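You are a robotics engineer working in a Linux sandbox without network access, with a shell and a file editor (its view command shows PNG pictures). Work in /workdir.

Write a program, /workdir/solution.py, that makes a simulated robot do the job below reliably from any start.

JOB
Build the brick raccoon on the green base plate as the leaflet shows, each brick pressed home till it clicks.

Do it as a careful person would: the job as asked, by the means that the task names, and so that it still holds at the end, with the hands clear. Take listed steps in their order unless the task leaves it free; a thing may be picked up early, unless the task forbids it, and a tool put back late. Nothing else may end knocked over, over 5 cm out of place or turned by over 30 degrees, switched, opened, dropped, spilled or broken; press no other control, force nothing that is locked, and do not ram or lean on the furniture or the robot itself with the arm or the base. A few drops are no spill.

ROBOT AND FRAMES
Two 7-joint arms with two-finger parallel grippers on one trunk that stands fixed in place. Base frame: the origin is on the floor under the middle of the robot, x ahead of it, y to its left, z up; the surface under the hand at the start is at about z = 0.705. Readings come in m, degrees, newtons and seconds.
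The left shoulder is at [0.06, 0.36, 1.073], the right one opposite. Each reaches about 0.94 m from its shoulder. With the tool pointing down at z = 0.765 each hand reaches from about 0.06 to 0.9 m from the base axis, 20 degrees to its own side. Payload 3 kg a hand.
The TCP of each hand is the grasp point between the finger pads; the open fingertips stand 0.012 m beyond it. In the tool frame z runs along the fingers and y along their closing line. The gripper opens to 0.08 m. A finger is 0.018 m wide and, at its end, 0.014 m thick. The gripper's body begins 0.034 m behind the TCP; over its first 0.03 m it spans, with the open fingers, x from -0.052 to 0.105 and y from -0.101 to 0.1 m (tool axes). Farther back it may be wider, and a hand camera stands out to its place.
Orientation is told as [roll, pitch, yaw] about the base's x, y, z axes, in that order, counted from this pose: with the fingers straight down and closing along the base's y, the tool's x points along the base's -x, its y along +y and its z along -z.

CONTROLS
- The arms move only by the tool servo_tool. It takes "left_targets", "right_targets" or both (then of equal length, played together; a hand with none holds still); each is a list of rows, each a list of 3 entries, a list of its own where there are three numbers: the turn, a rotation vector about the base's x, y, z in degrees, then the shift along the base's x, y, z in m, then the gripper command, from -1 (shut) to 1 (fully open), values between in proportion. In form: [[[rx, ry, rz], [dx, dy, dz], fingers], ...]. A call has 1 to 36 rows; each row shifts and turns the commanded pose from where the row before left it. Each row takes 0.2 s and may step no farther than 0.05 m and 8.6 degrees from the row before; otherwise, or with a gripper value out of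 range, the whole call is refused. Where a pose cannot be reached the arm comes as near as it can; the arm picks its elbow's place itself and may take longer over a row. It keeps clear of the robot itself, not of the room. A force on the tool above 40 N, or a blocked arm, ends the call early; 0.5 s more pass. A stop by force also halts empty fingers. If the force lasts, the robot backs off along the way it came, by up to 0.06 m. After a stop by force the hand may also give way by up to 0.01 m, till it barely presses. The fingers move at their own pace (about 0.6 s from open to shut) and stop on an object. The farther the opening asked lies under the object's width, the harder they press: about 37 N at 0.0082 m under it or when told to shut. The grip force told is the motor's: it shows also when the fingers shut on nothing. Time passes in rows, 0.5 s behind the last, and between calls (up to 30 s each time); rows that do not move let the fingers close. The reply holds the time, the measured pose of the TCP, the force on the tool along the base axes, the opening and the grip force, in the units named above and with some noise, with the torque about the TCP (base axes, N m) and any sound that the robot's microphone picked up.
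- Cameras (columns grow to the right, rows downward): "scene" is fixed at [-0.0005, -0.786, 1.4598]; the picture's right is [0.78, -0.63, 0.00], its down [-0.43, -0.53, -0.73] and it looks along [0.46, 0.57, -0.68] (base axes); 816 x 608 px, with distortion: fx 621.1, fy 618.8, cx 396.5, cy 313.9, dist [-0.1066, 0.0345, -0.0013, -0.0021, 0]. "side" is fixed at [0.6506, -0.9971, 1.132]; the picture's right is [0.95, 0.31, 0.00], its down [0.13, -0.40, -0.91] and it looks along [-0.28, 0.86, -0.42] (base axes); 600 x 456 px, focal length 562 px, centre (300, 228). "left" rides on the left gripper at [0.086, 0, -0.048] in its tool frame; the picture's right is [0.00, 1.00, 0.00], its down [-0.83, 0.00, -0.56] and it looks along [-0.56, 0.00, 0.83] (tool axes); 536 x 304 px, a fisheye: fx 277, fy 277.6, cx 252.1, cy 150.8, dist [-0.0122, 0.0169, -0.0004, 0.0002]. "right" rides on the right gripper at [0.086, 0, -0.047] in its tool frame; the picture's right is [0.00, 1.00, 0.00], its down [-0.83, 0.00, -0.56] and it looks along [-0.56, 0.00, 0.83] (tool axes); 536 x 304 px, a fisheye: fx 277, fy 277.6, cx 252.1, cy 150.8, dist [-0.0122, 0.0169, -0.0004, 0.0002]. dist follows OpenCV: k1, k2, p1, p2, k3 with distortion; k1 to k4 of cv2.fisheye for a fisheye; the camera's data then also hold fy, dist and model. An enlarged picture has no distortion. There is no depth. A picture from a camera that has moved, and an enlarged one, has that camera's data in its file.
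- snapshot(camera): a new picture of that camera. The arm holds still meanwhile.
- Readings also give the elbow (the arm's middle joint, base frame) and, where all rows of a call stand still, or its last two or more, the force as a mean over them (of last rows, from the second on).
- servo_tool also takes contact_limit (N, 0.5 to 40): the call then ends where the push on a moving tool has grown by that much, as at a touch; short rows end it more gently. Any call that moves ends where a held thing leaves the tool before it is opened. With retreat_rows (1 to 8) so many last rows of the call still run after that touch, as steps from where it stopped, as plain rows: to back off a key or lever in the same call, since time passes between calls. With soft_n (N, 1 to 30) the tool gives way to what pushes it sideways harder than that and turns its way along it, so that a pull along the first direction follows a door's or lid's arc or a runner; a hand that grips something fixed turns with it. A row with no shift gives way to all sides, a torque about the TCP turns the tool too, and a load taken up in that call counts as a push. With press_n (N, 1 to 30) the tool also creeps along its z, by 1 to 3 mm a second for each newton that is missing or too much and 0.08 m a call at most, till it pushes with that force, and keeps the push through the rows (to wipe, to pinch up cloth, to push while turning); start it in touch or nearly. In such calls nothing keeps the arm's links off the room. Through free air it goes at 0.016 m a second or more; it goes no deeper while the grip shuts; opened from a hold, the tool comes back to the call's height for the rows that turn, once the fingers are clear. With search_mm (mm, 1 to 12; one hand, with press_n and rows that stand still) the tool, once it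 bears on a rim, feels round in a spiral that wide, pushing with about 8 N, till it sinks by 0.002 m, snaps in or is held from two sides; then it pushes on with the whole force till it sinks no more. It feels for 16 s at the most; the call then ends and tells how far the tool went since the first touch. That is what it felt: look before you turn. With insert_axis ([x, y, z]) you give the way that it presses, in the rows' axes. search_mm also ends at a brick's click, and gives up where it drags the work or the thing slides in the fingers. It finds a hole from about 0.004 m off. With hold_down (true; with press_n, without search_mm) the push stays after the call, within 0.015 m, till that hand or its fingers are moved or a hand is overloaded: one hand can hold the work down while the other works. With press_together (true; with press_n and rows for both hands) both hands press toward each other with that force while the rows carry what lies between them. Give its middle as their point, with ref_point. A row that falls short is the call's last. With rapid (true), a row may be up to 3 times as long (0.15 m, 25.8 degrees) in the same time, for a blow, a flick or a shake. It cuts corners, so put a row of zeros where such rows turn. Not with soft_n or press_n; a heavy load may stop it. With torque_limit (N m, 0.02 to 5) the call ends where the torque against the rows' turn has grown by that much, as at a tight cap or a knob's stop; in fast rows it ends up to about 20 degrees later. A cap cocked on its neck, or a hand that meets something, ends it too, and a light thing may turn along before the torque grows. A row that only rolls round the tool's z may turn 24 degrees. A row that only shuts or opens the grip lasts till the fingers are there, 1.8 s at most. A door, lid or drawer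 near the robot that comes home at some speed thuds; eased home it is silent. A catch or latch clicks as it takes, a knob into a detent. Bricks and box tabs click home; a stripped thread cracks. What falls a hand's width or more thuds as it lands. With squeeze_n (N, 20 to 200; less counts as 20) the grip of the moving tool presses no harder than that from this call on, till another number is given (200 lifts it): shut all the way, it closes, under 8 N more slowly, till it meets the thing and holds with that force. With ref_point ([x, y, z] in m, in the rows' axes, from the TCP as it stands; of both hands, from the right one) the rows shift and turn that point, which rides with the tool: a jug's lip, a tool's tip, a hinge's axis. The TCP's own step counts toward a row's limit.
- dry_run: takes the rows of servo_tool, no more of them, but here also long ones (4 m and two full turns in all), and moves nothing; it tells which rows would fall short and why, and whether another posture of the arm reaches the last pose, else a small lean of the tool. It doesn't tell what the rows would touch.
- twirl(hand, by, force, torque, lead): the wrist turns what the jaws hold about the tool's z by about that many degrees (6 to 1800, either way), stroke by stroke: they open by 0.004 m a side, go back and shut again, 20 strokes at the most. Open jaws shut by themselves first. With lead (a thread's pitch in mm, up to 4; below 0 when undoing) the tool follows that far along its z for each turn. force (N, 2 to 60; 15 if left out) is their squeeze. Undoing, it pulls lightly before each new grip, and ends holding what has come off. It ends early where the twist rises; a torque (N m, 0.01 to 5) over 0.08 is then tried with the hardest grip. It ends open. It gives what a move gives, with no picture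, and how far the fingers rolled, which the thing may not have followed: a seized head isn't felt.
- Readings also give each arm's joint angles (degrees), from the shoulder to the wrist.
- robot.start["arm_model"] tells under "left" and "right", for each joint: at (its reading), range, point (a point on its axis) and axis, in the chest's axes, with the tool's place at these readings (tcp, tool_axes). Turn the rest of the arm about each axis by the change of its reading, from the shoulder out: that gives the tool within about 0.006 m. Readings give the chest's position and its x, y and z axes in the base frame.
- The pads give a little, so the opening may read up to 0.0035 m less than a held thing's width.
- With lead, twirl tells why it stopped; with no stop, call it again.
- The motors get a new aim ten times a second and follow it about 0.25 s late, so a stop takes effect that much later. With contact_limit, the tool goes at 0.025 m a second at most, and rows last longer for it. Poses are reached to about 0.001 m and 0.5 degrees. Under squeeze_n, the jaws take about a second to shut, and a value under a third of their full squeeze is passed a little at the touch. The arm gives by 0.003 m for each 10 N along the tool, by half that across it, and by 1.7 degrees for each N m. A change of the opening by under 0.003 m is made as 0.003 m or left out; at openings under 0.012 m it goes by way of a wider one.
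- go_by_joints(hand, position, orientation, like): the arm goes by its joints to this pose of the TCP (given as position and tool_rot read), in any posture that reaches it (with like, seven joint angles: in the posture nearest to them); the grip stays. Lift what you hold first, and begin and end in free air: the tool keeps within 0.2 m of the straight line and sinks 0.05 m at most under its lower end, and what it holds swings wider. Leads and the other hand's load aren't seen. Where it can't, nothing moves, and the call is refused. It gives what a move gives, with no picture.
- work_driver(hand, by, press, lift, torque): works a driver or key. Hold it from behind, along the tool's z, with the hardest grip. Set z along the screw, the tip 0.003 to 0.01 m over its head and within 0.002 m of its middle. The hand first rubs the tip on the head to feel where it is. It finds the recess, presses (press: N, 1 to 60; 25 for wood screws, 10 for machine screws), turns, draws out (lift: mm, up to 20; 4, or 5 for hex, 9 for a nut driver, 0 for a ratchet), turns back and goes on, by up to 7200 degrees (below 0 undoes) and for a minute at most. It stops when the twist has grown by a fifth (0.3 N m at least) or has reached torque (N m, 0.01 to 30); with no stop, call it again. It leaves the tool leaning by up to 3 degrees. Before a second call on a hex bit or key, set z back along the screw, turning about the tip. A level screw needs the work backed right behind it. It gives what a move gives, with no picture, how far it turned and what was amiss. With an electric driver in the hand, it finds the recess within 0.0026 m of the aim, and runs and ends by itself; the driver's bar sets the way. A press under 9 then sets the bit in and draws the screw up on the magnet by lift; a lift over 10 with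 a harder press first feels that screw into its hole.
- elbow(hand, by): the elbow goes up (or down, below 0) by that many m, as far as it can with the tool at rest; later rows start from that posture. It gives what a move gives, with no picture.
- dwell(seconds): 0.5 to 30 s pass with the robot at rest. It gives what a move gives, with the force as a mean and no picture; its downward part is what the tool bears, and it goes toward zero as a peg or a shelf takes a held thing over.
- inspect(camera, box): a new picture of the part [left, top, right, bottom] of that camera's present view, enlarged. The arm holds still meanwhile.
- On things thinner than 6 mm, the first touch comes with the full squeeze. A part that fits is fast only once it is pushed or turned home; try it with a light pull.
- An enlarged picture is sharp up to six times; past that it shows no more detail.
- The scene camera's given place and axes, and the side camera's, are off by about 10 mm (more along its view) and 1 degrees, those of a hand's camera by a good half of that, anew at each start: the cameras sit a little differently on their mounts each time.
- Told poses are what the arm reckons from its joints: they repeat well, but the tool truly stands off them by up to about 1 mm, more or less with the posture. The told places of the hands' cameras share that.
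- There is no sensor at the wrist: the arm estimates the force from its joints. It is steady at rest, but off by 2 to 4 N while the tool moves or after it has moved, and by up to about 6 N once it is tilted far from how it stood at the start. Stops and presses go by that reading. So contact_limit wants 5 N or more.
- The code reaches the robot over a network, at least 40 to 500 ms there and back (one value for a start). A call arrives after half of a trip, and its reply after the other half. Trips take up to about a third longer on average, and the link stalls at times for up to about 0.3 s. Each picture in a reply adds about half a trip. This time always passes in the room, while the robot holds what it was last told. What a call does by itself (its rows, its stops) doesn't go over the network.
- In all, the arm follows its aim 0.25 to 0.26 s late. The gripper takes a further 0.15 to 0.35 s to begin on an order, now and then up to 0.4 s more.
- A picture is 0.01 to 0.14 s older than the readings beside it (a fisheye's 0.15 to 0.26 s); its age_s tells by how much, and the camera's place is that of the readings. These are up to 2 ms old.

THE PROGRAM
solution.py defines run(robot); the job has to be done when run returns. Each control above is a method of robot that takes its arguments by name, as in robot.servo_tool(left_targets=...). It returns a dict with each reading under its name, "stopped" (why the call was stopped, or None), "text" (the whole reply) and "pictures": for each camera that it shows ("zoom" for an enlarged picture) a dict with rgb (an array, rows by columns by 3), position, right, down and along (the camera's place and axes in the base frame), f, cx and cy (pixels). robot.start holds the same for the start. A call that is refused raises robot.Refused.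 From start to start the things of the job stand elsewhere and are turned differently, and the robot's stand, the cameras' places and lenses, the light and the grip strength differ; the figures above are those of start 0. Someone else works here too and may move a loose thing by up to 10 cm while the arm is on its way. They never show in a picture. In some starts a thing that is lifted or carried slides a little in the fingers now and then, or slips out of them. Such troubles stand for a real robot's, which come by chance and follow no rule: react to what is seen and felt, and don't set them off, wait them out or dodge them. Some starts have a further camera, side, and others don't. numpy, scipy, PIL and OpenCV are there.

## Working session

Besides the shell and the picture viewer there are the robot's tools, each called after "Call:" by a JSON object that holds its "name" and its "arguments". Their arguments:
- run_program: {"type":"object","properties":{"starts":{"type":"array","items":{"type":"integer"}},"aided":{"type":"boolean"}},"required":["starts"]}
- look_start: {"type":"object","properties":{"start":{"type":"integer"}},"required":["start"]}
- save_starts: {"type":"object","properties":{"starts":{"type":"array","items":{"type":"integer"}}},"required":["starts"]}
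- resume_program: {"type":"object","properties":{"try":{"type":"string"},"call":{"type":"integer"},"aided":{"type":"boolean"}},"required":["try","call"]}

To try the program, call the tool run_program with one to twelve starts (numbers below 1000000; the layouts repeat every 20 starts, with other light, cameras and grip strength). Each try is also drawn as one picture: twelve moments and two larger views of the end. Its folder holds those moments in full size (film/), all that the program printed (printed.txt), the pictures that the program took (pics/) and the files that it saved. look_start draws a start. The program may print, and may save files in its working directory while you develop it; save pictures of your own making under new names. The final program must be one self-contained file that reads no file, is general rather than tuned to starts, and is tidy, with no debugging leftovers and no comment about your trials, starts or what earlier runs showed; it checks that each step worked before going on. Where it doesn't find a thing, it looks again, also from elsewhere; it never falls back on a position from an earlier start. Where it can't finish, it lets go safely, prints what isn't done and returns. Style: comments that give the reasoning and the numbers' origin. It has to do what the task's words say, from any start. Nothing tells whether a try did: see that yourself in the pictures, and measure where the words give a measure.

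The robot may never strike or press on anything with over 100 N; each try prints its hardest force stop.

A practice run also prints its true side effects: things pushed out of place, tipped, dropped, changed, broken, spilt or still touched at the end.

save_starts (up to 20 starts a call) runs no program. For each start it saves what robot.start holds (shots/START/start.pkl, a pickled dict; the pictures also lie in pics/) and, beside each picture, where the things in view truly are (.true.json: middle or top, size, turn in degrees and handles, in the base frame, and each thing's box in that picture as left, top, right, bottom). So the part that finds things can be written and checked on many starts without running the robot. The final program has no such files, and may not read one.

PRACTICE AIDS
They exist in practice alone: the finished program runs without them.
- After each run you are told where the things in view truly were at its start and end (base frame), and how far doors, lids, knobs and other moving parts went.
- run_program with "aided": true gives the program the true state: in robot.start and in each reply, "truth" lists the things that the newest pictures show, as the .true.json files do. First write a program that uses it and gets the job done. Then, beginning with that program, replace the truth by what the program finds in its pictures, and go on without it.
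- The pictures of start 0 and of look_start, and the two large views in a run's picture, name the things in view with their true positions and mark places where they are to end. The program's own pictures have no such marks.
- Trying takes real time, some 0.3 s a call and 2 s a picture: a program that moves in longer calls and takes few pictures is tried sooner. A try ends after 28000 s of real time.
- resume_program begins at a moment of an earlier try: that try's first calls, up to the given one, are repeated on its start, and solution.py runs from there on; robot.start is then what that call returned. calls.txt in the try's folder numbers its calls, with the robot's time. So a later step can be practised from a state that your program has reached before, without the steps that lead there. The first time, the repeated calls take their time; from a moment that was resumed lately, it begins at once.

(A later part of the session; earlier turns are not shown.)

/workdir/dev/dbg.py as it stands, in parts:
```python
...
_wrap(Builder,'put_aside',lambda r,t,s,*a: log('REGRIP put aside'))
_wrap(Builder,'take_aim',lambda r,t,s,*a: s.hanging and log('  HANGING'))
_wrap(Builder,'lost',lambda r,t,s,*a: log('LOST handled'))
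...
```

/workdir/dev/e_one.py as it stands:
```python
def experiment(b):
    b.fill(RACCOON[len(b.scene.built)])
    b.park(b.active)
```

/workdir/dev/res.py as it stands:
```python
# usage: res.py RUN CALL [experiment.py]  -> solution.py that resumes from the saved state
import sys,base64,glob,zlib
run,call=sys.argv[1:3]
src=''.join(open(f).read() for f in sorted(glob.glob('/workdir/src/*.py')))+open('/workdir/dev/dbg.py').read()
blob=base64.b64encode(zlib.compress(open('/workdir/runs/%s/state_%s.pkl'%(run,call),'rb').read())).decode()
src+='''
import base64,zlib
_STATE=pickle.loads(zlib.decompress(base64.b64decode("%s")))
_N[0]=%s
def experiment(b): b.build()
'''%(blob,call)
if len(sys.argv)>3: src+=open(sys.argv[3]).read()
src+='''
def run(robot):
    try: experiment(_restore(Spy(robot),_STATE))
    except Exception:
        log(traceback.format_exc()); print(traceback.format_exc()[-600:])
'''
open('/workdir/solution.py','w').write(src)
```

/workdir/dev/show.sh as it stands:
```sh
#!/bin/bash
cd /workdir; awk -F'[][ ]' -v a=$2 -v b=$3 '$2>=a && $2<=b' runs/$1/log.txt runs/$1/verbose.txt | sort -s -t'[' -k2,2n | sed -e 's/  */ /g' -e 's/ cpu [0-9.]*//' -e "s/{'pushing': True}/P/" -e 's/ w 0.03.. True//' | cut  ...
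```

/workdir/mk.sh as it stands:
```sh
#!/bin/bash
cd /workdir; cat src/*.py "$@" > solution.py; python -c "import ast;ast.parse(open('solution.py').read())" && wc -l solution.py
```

```bash
cd /workdir && cat src/40_arm.py && diff /tmp/src_before_wiggle/60_build.py src/60_build.py
```

```text
# ---- The arms

FINGERS_DOWN = np.diag([-1.0, 1.0, -1.0])
WIDEST = 0.08
SHUT = 0.0


def tool_pose(place, yaw=0.0, pitch=0.0, roll=0.0):
    """A pose of the TCP; the angles count from fingers down, as in the readings."""
    return pose(place, Rotation.from_euler("xyz", [roll, pitch, yaw], degrees=True).as_matrix() @ FINGERS_DOWN)


def heading_of(tool):
    """Yaw of a tool pose, taken from its closing line, which stays level when the hand pitches."""
    return float(np.degrees(np.arctan2(-tool[0, 1], tool[1, 1])))


def leans(tool):
    """Whether the hand is more than 25 degrees from upright, as it only is for fallen bricks."""
    return tool[2, 2] > -0.9


class Link:
    """Makes the robot's calls and counts the sounds that their replies tell of."""

    def __init__(self, robot):
        self.robot, self.start, self.sounds = robot, robot.start, collections.Counter()

    def call(self, name, **arguments):
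        reply = getattr(self.robot, name)(**arguments)
        for heard in re.findall(r"heard:.*", reply["text"]):
            self.sounds.update(re.findall(r"click|pop", heard))
        return reply

    @property
    def joined(self):
        """How many bricks are home, going by ear: each clicks as it gets there and pops if it comes loose."""
        return self.sounds["click"] - self.sounds["pop"]


class Arm:
    """One arm with its gripper and camera. The rows of servo_tool build on the commanded pose, kept in `aim`."""

    def __init__(self, link, side):
        self.link, self.side, self.reply = link, side, link.start
        self.sign = 1 if side == "left" else -1
        self.lens = link.start["pictures"][side]
        self.mount = inverse(self.tool) @ camera_pose(self.lens)
        self.correction = np.eye(4)
        self.opening = WIDEST
        self.aim = self.tool
        joints = link.start["arm_model"][side]
        points = np.array(joints["point"])
        self.shoulder = np.array(link.start["chest position"]) + points[0]
        self.stretch = norm(points[3] - points[1]) + norm(points[4] - points[3])
        to_wrist = points[4] - joints["tcp"]
        self.wrist_behind = -float(to_wrist @ joints["tool_axes"][2])
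        self.wrist_aside = float(np.sqrt(to_wrist @ to_wrist - self.wrist_behind ** 2))

    @property
    def tool(self):
        roll, pitch, yaw = self.reply[self.side + "_tool_rot"]
        return tool_pose(self.reply[self.side + "_position"], yaw, pitch, roll)

    @property
    def width(self):
        return self.reply[self.side + "_grip_width"]

    @property
    def force(self):
        return np.array(self.reply[self.side + "_ft_force"])

    def slack(self, tool):
        """By how much the wrist stays within the stretched arm's length at this pose."""
        apart = tool[:3, 3] - self.wrist_behind * tool[:3, 2] - self.shoulder
        along = apart @ tool[:3, 2]
        return self.stretch - np.hypot(along, norm(apart - along * tool[:3, 2]) - self.wrist_aside)

    def bearing(self, place):
        return float(np.degrees(np.arctan2(*(place - self.shoulder)[1::-1])))

    def twist(self, tool):
        """The last joint's angle at this pose, counted from the middle of its range (-209 to 119 degrees)."""
        return wrap(heading_of(tool) - self.bearing(tool[:3, 3]) + 45 * self.sign)

    def reaches(self, tool):
        """The last joint has 164 degrees each way, of which 20 are left for the elbow's swing and 24 for a lean."""
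        return self.slack(tool) > 12 * MM and abs(self.twist(tool)) < 144 - 24 * leans(tool)

    def spine(self, tool):
        """Points through the wrist and the forearm, which are about 0.06 m thick round them."""
        behind = tool[:3, 3] - np.outer([0.15, 0.25, self.wrist_behind], tool[:3, 2])
        toward = self.shoulder - behind[-1]
        wrist = behind[-1] + self.wrist_aside * unit(toward - (toward @ tool[:3, 2]) * tool[:3, 2])
        return np.vstack([behind, wrist, wrist + 0.1 * unit(self.shoulder + 0.3 * UP - wrist)])

    def drawn_in(self, tool):
        """The pose, moved toward the shoulder as far as it takes to be reached at ease."""
        inward = unit((self.shoulder - tool[:3, 3]) * [1, 1, 0])
        for _ in range(60):
            if self.slack(tool) > 25 * MM:
                break
            tool = pose(inward * 0.01) @ tool
        return tool

    def between(self, start, end, pace):
        """Poses along a straight way, turning the way round that keeps the last joint within its range."""
        yaw = heading_of(start)
        sweep = self.twist(end) - self.twist(start) + wrap(self.bearing(end[:3, 3]) - self.bearing(start[:3, 3]))
        lean = turn_vector(turn(UP, -yaw - sweep) @ end[:3, :3] @ start[:3, :3].T @ turn(UP, yaw))
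        shift = end[:3, 3] - start[:3, 3]
        # A degree swings the wrist by 4 mm, so a slow pace holds for turns too.
        count = int(np.ceil(max(1, norm(shift) / pace, (abs(sweep) + norm(lean)) / min(8.0, pace / (4 * MM)))))
        return [pose(start[:3, 3] + share * shift,
                     turn(UP, yaw + share * sweep) @ turn(lean, share) @ turn(UP, -yaw) @ start[:3, :3])
                for share in np.arange(1, count + 1) / count]

    def follow(self, poses, pushing=False, **options):
        """Play the poses as rows; False if the arm was stopped or fell short."""
        for first in range(0, len(poses), 36):
            rows = []
            for T in poses[first:first + 36]:
                rows.append([turn_vector(T[:3, :3] @ self.aim[:3, :3].T).round(5).tolist(),
                             (T[:3, 3] - self.aim[:3, 3]).round(7).tolist(), 2 * self.opening / WIDEST - 1])
                self.aim = T
            self.reply = self.link.call("servo_tool", **{self.side + "_targets": rows}, **options)
            miss = 0.0 if pushing else norm((self.tool - self.aim)[:3, 3])
            if self.reply["stopped"] or "commanded pose is now" in self.reply["text"] or miss > 6 * MM:
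                self.aim = self.tool        # the next rows build on where the arm has got to
                return False
            # The joints move in ticks that scatter the TCP by about 0.3 mm round its command. Making up for
            # each miss in full would double that, so small misses go into a running mean.
            if not pushing:
                self.aim = blend(self.aim, self.tool, 1.0 if miss > 1.5 * MM else 0.35)
        return True

    def go(self, *targets, opening=None, pace=0.04, rest=1, **options):
        """Straight ways through the targets, at `pace` m a row, with `rest` still rows to settle."""
        self.opening = self.opening if opening is None else opening
        poses = [self.aim]
        for target in targets:
            poses += self.between(poses[-1], target, pace)
        return self.follow(poses[1:] + poses[-1:] * rest, **options)

    def home_in(self, target, tolerance, tries):
        """Go to a pose close by, anew while the TCP stands farther beside it than the tolerance."""
        for _ in range(tries):
            if norm((self.tool - target)[:2, 3]) < tolerance and norm((self.tool - target)[:3, 3]) < 1.0 * MM:
                break
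            self.go(target)

    def raise_elbow(self):
        """Left alone, the elbow drifts sideways from move to move, till a joint of the shoulder is at its end."""
        sideways = unit(np.cross(UP, self.tool[:3, 3] - self.wrist_behind * self.tool[:3, 2] - self.shoulder))
        if abs((self.reply[self.side + "_elbow"] - self.shoulder) @ sideways) > 0.06:
            self.reply = self.link.call("elbow", hand=self.side, by=0.2)

    @property
    def wound_up(self):
        """Whether the first and third joint have swung half round against each other, near to their ends."""
        return abs(self.reply[self.side + "_joint angles"][2]) > 90

    def unwind(self):
        """Take the plain posture of the resting place, with the upper arm and the forearm untwisted."""
        self.reply = self.link.call("go_by_joints", hand=self.side, like=[-21, -27, 0, 149, 0, 58, -21],
                                    position=self.reply[self.side + "_position"],
                                    orientation=self.reply[self.side + "_tool_rot"])
        self.aim = self.tool

    def fingers(self):
        """The fingers as they stand now, as solids that hide things from the camera."""
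        half = self.width / 2
        spans = [(-0.01, 0.0095, half - 0.5 * MM, half + 0.016), (-0.04, -0.008, half + 0.004, half + 0.028)]
        return [(block((-0.011, min(sign * a, sign * b), low), (0.011, max(sign * a, sign * b), high)), self.tool)
                for low, high, a, b in spans for sign in (1, -1)]

    def look(self, point, radius):
        """An enlarged picture with the point in its middle and `radius` round it."""
        sight = carry(inverse(self.tool @ self.mount @ self.correction), point)
        depth = max(sight[2], 0.02)
        reply = self.link.call("inspect", camera=self.side, box=zoom_box(self.lens, sight[:2] / depth, radius / depth))
        return View(reply["pictures"]["zoom"], self.correction)


def zoom_box(lens, middle, half):
    """The fisheye box whose enlargement is the square round `middle` (both as tangents of the view angle).

    The enlargement is the smallest undistorted square about the box, so a flat box sets it by its width.
    """
    rows, columns = lens["rgb"].shape[:2]
    matrix = np.array([[lens["f"], 0, lens["cx"]], [0, lens["fy"], lens["cy"]], [0, 0, 1]])

    def misses(box):
        grid = np.array([[(x, box[2] + y) for x in np.linspace(box[0], box[1], 5) for y in (-8, 8)]])
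        flat = cv2.fisheye.undistortPoints(grid, matrix, np.asarray(lens["dist"], float))[0]
        low, high = flat.min(0), flat.max(0)
        return [low[0] - middle[0] + half, high[0] - middle[0] - half, (low[1] + high[1]) / 2 - middle[1]]

    left, right, row = least_squares(misses, [columns * 0.4, columns * 0.6, rows / 2], diff_step=1e-3,
                                     bounds=([0, 40, 8], [columns - 40, columns, rows - 8])).x
    return [int(min(left, right - 30)), int(row - 8), int(np.ceil(right)), int(row + 8)]
8a9
> ENTERED = 3.8 * MM      # one that has landed on top of them stands 4.2 mm high
10c11
< HARDEST = 33.0          # newtons; at 40 the robot stops the arm, and a little before that the pads start to slide
---
> HARDEST = 24.0          # newtons; a step of the push and the jolts of rocking add to it, and at 40 the arm is stopped
447,448c448,453
<     def tilts(self, gap):
<         """Turns of the tool, in its own frame, to follow a push that has ended this high without a click."""
---
>     def tilts(self, gap, studs):
>         """Turns of the tool, in its own frame, to follow a push that has ended this high without a click.
> 
>         Rocked across its two rows of studs, a brick goes down a row at a time, with half the force. That also
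>         closes a row that a straight push has left a hair high.
>         """
450,452c455,456
<             # Under load the hand leans by up to 0.9 degrees, which can leave a row of studs a hair high.
<             # So the fingertips rock to each side, with 3 N less, since one row takes little.
<             return [spun(pose(-2 * MM * UP), angle, axis, TIP * UP) for axis in np.eye(3)[:2] for angle in (2, -2)]
---
>             return [spun(np.eye(4), angle, axis, TIP * UP) for axis in np.eye(3)[:2] for angle in (2, -2)]
>         rocks = [spun(np.eye(4), 1.5 * (-1) ** k, (1, 0, 0), self.held.pose[:3, 3]) for k in range(studs)]
455,456c459,460
<             return [self.held.pose @ pose(axes=turn((0, 1, 0), 4)) @ inverse(self.held.pose)]
<         return []
---
>             return [self.held.pose @ pose(axes=turn((0, 1, 0), 4)) @ inverse(self.held.pose)] + rocks
>         return rocks if gap < ENTERED else []
461,462c465,466
<         It ends at the click, or at 10 N more than so many studs take. A harder push on a brick that stands
<         askew only levers the joints below it open.
---
>         It ends at the click. The push stays within 10 N more than so many studs take; a harder one on a brick
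>         that stands askew only levers the joints below it open.
480,481c484
<             force = arm.force[2]
<             if touch is None and force - idle > 4:
---
>             if touch is None and arm.force[2] - idle > 4:
483,485c486
<             sunk = 0.0 if touch is None else touch[2] - arm.tool[2, 3]
<             taken = gap < SEATED or gap < 3.8 * MM and sunk > 0.45 * MM
<             if clicked or not going or not -SEATED < gap < 5.5 * MM or force > most:
---
>             if clicked or not going or not -SEATED < gap < 5.5 * MM or arm.force[2] > most:
487,488c488,491
<             depth += (2.2 if force < 26 else 1.2) * MM      # the arm is a spring of about 2 N a millimetre
<         for tilt in self.tilts(gap):
---
>             depth += 2.2 * MM       # the arm is a spring of about 2 N a millimetre
>         # Under load the hand leans by up to 0.9 degrees, which is made up for in rocking.
>         level, sprung = pose(tool[:3, 3], tool[:3, :3] @ arm.tool[:3, :3].T @ tool[:3, :3]), depth + gap
>         for tilt in self.tilts(gap, studs):
490c493
<                 going, gap, clicked = push(depth, tool @ tilt)
---
>                 going, gap, clicked = push(sprung - gap, level @ tilt)
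492a496,497
>         touch = arm.tool[:3, 3] if touch is None else touch
>         taken = gap < SEATED or gap < ENTERED and touch[2] - arm.tool[2, 3] > 0.45 * MM
494c499
<         return Push(clicked, taken or gap < SEATED, arm.tool[:3, 3] if touch is None else touch)
---
>         return Push(clicked, taken, touch)
```

```bash
cd /workdir && sed -i "s/_wrap(Builder,'take_aim',lambda r,t,s,\*a: /_wrap(Builder,'take_aim',lambda r,t,s,*a,**k: /" dev/dbg.py && grep -n take_aim dev/dbg.py && python dev/res.py 051_start330 441 dev/e_one.py && python -c "import ast;ast.parse(open('solution.py').read())" && for s in 330 331 332 333 334 335 336 337 338 339; do echo $s $(grep "FILL step 8" runs/051_start$s/log.txt); done
```

```text
44:_wrap(Builder,'take_aim',lambda r,t,s,*a,**k: s.hanging and log('  HANGING'))
330 [441 760s] == FILL step 8: grey 2x6 at stud -1
331
332 [443 970s] == FILL step 8: grey 2x6 at stud -1
333 [542 962s] == FILL step 8: grey 2x6 at stud -1
334 [486 762s] == FILL step 8: grey 2x6 at stud -1
335 [425 718s] == FILL step 8: grey 2x6 at stud -1
336 [451 809s] == FILL step 8: grey 2x6 at stud -1
337 [406 765s] == FILL step 8: grey 2x6 at stud -1
338 [458 778s] == FILL step 8: grey 2x6 at stud -1
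339 [407 860s] == FILL step 8: grey 2x6 at stud -1
```

Call:
{"name": "resume_program", "arguments": {"try": "051_start330", "call": 441}}

```text
start 330: the program ran to its end; ended at 817 s after 31 calls; force stops 0; side effects: none; picture: runs/057_start330/film.png
truly, at the start (base frame, m): green base plate middle [0.659, 0.022, 0.71], turned 153.0 degrees; black two-by-three brick middle [0.64, -0.253, 0.722], turned -91.0 degrees; black two-by-three brick middle [0.618, -0.379, 0.722], turned 5.0 degrees; grey two-by-two brick middle [0.579, 0.271, 0.722], turned 87.0 degrees; grey two-by-six brick middle [0.511, -0.214, 0.722], turned 89.0 degrees; black two-by-two brick middle [0.426, 0.331, 0.717], turned -90.0 degrees; grey two-by-two brick middle [0.566, 0.486, 0.717], turned 2.0 degrees; white two-by-two brick middle [0.52, -0.063, 0.717], turned -42.0 degrees; grey two-by-two brick middle [0.642, -0.32, 0.722], turned -159.0 degrees; grey two-by-two brick middle [0.641, -0.178, 0.722], turned -94.0 degrees; grey two-by-two sloped brick middle [0.479, 0.523, 0.717], turned -45.0 degrees; white two-by-two brick middle [0.435, 0.14, 0.717], turned 50.0 degrees; grey two-by-two sloped brick middle [0.543, -0.378, 0.722], turned -84.0 degrees; black two-by-two sloped brick middle [0.573, -0.309, 0.722], turned 94.0 degrees; white two-by-six brick middle [0.642, 0.241, 0.722], turned -89.0 degrees; black two-by-two brick middle [0.509, -0.301, 0.722], turned -100.0 degrees
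truly, at the end (base frame, m): green base plate middle [0.668, 0.022, 0.71], turned 151.0 degrees; black two-by-three brick middle [0.714, 0.006, 0.723], turned 61.0 degrees; black two-by-three brick middle [0.658, 0.037, 0.723], turned 61.0 degrees; grey two-by-two brick middle [0.612, 0.053, 0.761], turned 151.0 degrees; grey two-by-six brick middle [0.681, 0.013, 0.838], turned 151.0 degrees; black two-by-two brick middle [0.612, 0.053, 0.742], turned -119.0 degrees; grey two-by-two brick middle [0.654, 0.03, 0.762], turned -29.0 degrees; white two-by-two brick middle [0.682, 0.014, 0.762], turned 61.0 degrees; grey two-by-two brick middle [0.682, 0.014, 0.819], turned -29.0 degrees; grey two-by-two brick middle [0.71, -0.001, 0.761], turned -29.0 degrees; grey two-by-two sloped brick middle [0.654, 0.03, 0.781], turned 151.0 degrees; white two-by-two brick middle [0.682, 0.014, 0.781], turned 151.0 degrees; grey two-by-two sloped brick middle [0.71, -0.002, 0.781], turned -29.0 degrees; black two-by-two sloped brick middle [0.573, -0.309, 0.722], turned 94.0 degrees; white two-by-six brick middle [0.682, 0.014, 0.8], turned -29.0 degrees; black two-by-two brick middle [0.71, -0.002, 0.819], turned -29.0 degrees
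```

```bash
cd /workdir && bash dev/show.sh 057_start330 451 520 250
```

```text
[451 784s] right 2 {} tool [682.1 14.3 852.2] aim-tool [-0.32 0.12 -0.14] [ 0.17 0.05 -0.02] F [-0.5 0. 0.8] J 17
[452 785s] right 2 {} tool [681.7 14.8 852.2] aim-tool [-0.06 -0.2 -0.14] [-0.19 -0.05 -0.02] F [0.1 0.2 2. ] J 17
[453 786s] right 2 {} tool [681.7 14.8 852.2] aim-tool [-0.06 -0.2 -0.14] [-0.19 -0.05 -0.02] F [0.1 0.2 2. ] J 17
[454 788s] right 2 {} tool [681.9 14.7 852.1] aim-tool [-0.19 -0.14 -0.07] [ 0.17 0.05 -0.02] F [0.1 0.1 1.9] J 17
[455 789s] right 3 P tool [681.6 14.7 849.7] aim-tool [-0.33 -0.42 -3.21] [ 0.17 0.13 -0.03] F [ 0.7 -2.1 8.8] J 17
[456 790s] right 2 P tool [681.6 14.7 849.7] aim-tool [-0.29 -0.39 -5.41] [ 0.13 0.27 -0.03] F [-1. -2.9 12.4] J 17
[457 791s] right 2 P tool [681.6 14.7 849.7] aim-tool [-0.76 -0.67 -7.61] [ 0.13 0.27 -0.03] F [-2.1 -3.8 15.6] J 17
[458 792s] right 2 P tool [681.5 14.7 849.6] aim-tool [-1.13 -0.96 -9.71] [-0.04 0.36 -0.03] F [-0.2 -1.8 18. ] J 17
[459 793s] right 2 P tool [681.6 14.6 849.5] aim-tool [ -1.67 -1.13 -11.81] [-0.18 0.33 -0.03] F [-1.7 -2.7 21.2] J 17
[460 794s] right 2 P tool [681.5 14.6 849.4] aim-tool [ -2.02 -1.39 -13.91] [-0.22 0.46 -0.03] F [ 0.1 -2.6 24.1] J 17
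[461 796s] right 3 P tool [681.4 14.2 849.2] aim-tool [ -2.15 -1.42 -13.7 ] [-0.27 0.6 -0.05] F [ 0.4 -1.6 20.6] J 17
[462 798s] right 6 P tool [682. 15. 849.] aim-tool [ -2.25 -1.34 -13.73] [-0.53 0.75 -0.05] F [-0.4 -2.2 20.6] J 17
[463 799s] right 6 P tool [681.4 14.2 848.4] aim-tool [ -2.15 -1.42 -13.3 ] [-0.22 0.69 -0.05] F [-0.7 -2.2 21.8] J 17
[464 801s] right 6 P tool [681.7 15.1 847.9] aim-tool [ -1.95 -1.44 -13.43] [-0.53 0.75 -0.05] F [-1.2 -1.3 22.1] J 17
[465 803s] right 6 P tool [681.2 14.4 847.5] aim-tool [ -1.95 -1.62 -13.5 ] [-0.22 0.69 -0.05] F [-1. -2.5 19.6] J 17
[466 805s] right 6 P tool [681.7 15.1 846.9] aim-tool [ -1.95 -1.44 -13.33] [-0.53 0.75 -0.05] F [-3.6 -2.4 21.2] J 17
[467 807s] right 6 P tool [681.2 13.9 846.7] aim-tool [ -1.95 -1.12 -13.7 ] [ 0.08 0.41 -0.05] F [ 1.7 -0.2 19.5] J 18
[468 808s] PRESS True taken 2x6 at (-0.1 -0.2) 3.2|9 3.2|12 3.2|16 3.1|18 3.0|21 2.9|24 2.7|21 2.5|21 1.9|22 1.4|22 1.0|20 0.4|21 0.2|20 0.2|2 drift (-0.1 0.9)
[468 808s] right 4 P tool [681.1 13.8 846.7] aim-tool [0.1 0.1 0. ] [ 0. 0. -0.] F [-0.9 -0.5 2.1] J 18
[469 810s] right 2 {} tool [681.1 13.8 846.7] aim-tool [0.06 0.06 0. ] [ 0. 0. -0.] F [-0.9 -0.2 -0.6] J 18
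[470 811s] right 3 {} tool [680.9 13.7 876.7] aim-tool [0.17 0.11 0. ] [ 0. 0. -0.] F [-1.4 -1.7 -0.2] J 18
[471 811s] track {} ('q 0.75', '(0.6684 0.0225 0.7056 y150.8)', 'tilt', [0.36, -0.48], 'last 0.77')
[471 811s] finish True joined 18 built 18 
[472 817s] right 22 {} tool [ 418.4 -499.9 1051.2] aim-tool [0. 0. 0.] [-0. 0. -0.] F [ 2.4 -1. 0.3] J 18
```

```bash
cd /workdir && cat dev/s8.sh dev/ss.sh; python dev/res.py 051_start332 443 dev/e_one.py
```

```text
for r in runs/$1_start*; do echo "== $r"; awk '/FILL step 8/{f=1} /FILL step 9/{f=0} f' $r/log.txt | grep "PRESS\|pop" | sed -e 's/^\[[0-9]* [0-9]*s\] *//' -e 's/PRESS //' -e 's/ drift.*//' -e 's/at ([^)]*)//' | awk '{n=NF; s=$1" "$3; for(i=(n>12?n-8:4);i<=n;i++) s=s" "$i; print "   " s}' | head -8; done 2>&1 | cut -c1-120
#!/bin/bash
grep -h "DROP\|STUDY\|RESCUE\|pick False\|stopped\|Error\|Stuck\|FIRM\|DOUBT\|REGRIP\|fall short\|SHIFT.*[^r]$" /workdir/runs/$1/log.txt | grep -v "PLAN.*'grip'.*xx" | sed -e 's/ cpu [0-9.]*//' -e "s/[',]//g" -e 's/  */ /g' | grep -v "^.[0-9]* [0-9]*s. PLAN" | cut -c1-${2:-170}
```

Call:
{"name": "resume_program", "arguments": {"try": "051_start332", "call": 443}}

```text
start 332: the program ran to its end; ended at 1040 s after 33 calls; force stops 0; side effects: none; picture: runs/058_start332/film.png
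truly, at the start (base frame, m): green base plate middle [0.658, 0.077, 0.71], turned 28.0 degrees; black two-by-three brick middle [0.64, -0.203, 0.722], turned -91.0 degrees; black two-by-three brick middle [0.676, -0.272, 0.722], turned -121.0 degrees; grey two-by-two brick middle [0.579, 0.321, 0.722], turned 87.0 degrees; grey two-by-six brick middle [0.531, -0.146, 0.722], turned -176.0 degrees; black two-by-two brick middle [0.529, 0.282, 0.722], turned -84.0 degrees; grey two-by-two brick middle [0.653, 0.582, 0.717], turned 13.0 degrees; white two-by-two brick middle [0.514, -0.472, 0.717], turned 139.0 degrees; grey two-by-two brick middle [0.664, -0.347, 0.722], turned 175.0 degrees; grey two-by-two brick middle [0.641, -0.128, 0.722], turned -94.0 degrees; grey two-by-two sloped brick middle [0.524, 0.417, 0.722], turned 177.0 degrees; white two-by-two brick middle [0.577, 0.26, 0.722], turned 89.0 degrees; grey two-by-two sloped brick middle [0.571, -0.349, 0.722], turned -127.0 degrees; black two-by-two sloped brick middle [0.573, -0.259, 0.722], turned 94.0 degrees; white two-by-six brick middle [0.642, 0.291, 0.722], turned -89.0 degrees; black two-by-two brick middle [0.529, -0.06, 0.717], turned -173.0 degrees
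truly, at the end (base frame, m): green base plate middle [0.663, 0.078, 0.71], turned 28.0 degrees; black two-by-three brick middle [0.702, 0.108, 0.723], turned -62.0 degrees; black two-by-three brick middle [0.645, 0.078, 0.723], turned -63.0 degrees; grey two-by-two brick middle [0.606, 0.049, 0.761], turned -152.0 degrees; grey two-by-six brick middle [0.677, 0.086, 0.838], turned -152.0 degrees; black two-by-two brick middle [0.705, 0.1, 0.819], turned -62.0 degrees; grey two-by-two brick middle [0.649, 0.071, 0.761], turned -152.0 degrees; white two-by-two brick middle [0.677, 0.086, 0.781], turned 118.0 degrees; grey two-by-two brick middle [0.677, 0.086, 0.819], turned 118.0 degrees; grey two-by-two brick middle [0.606, 0.049, 0.723], turned -152.0 degrees; grey two-by-two sloped brick middle [0.705, 0.1, 0.781], turned 28.0 degrees; white two-by-two brick middle [0.677, 0.086, 0.761], turned 28.0 degrees; grey two-by-two sloped brick middle [0.649, 0.071, 0.781], turned -152.0 degrees; black two-by-two sloped brick middle [0.573, -0.259, 0.722], turned 94.0 degrees; white two-by-six brick middle [0.677, 0.086, 0.8], turned 28.0 degrees; black two-by-two brick middle [0.606, 0.049, 0.742], turned 118.0 degrees
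```

```bash
cd /workdir && grep "PRESS\|pop\|THUMB\|finish" runs/058_start332/log.txt | cut -c1-260; echo; grep "PRESS\|pop\|THUMB\|finish" runs/051_start332/log.txt | awk -F'[][ ]' '$2>443' | head -5 | cut -c1-260
```

```text
[471 1027s]   PRESS True taken 2x6 at (0.3 0.3) 3.4|6 3.3|11 3.2|14 3.1|16 3.0|19 2.9|22 2.7|26 2.4|26 1.9|26 1.0|26 0.7|23 0.1|24 -0.5|23 -1.0|23 -1.1|5 drift (-0.5 0.9)
[474 1032s]   finish True joined 18 built 18 

[467 1014s]   PRESS False taken 2x6 at (0.3 -0.2) 3.4|5 3.4|9 3.2|13 3.1|17 2.9|18 2.6|21 2.5|24 2.4|27 2.3|30 2.2|30 2.1|31 2.2|33 2.0|4 2.0|1 drift (-0.1 -1.0)
[490 1050s]   PRESS False taken None at (0.4 0.1) 2.2|4 2.2|7 2.1|11 2.1|14 2.1|17 2.1|20 1.6|23 1.4|26 0.4|27 0.4|28 0.4|30 0.4|32 0.3|34 0.7|33 0.7|30 0.3|30 0.1|29 0.1|-0 0.1|-0 drift (-0.0 0.3)
[504 1071s]   PRESS True taken None at (-0.2 0.3) 1.3|4 1.3|6 1.3|10 1.3|14 1.3|16 1.1|19 0.8|21 0.6|23 0.4|26 -0.3|27 -0.2|2 drift (-0.9 0.2)
[505 1073s]   THUMB step 8: grey 2x6 at stud -1 True
[506 1073s]   finish True joined 18 built 18 
```

```bash
cd /workdir && ./mk.sh dev/dbg.py && python -c "import ast;ast.parse(open('solution.py').read())" && rm -rf /tmp/src_wiggle1 && cp -r src /tmp/src_wiggle1
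```

```text
2401 solution.py
```

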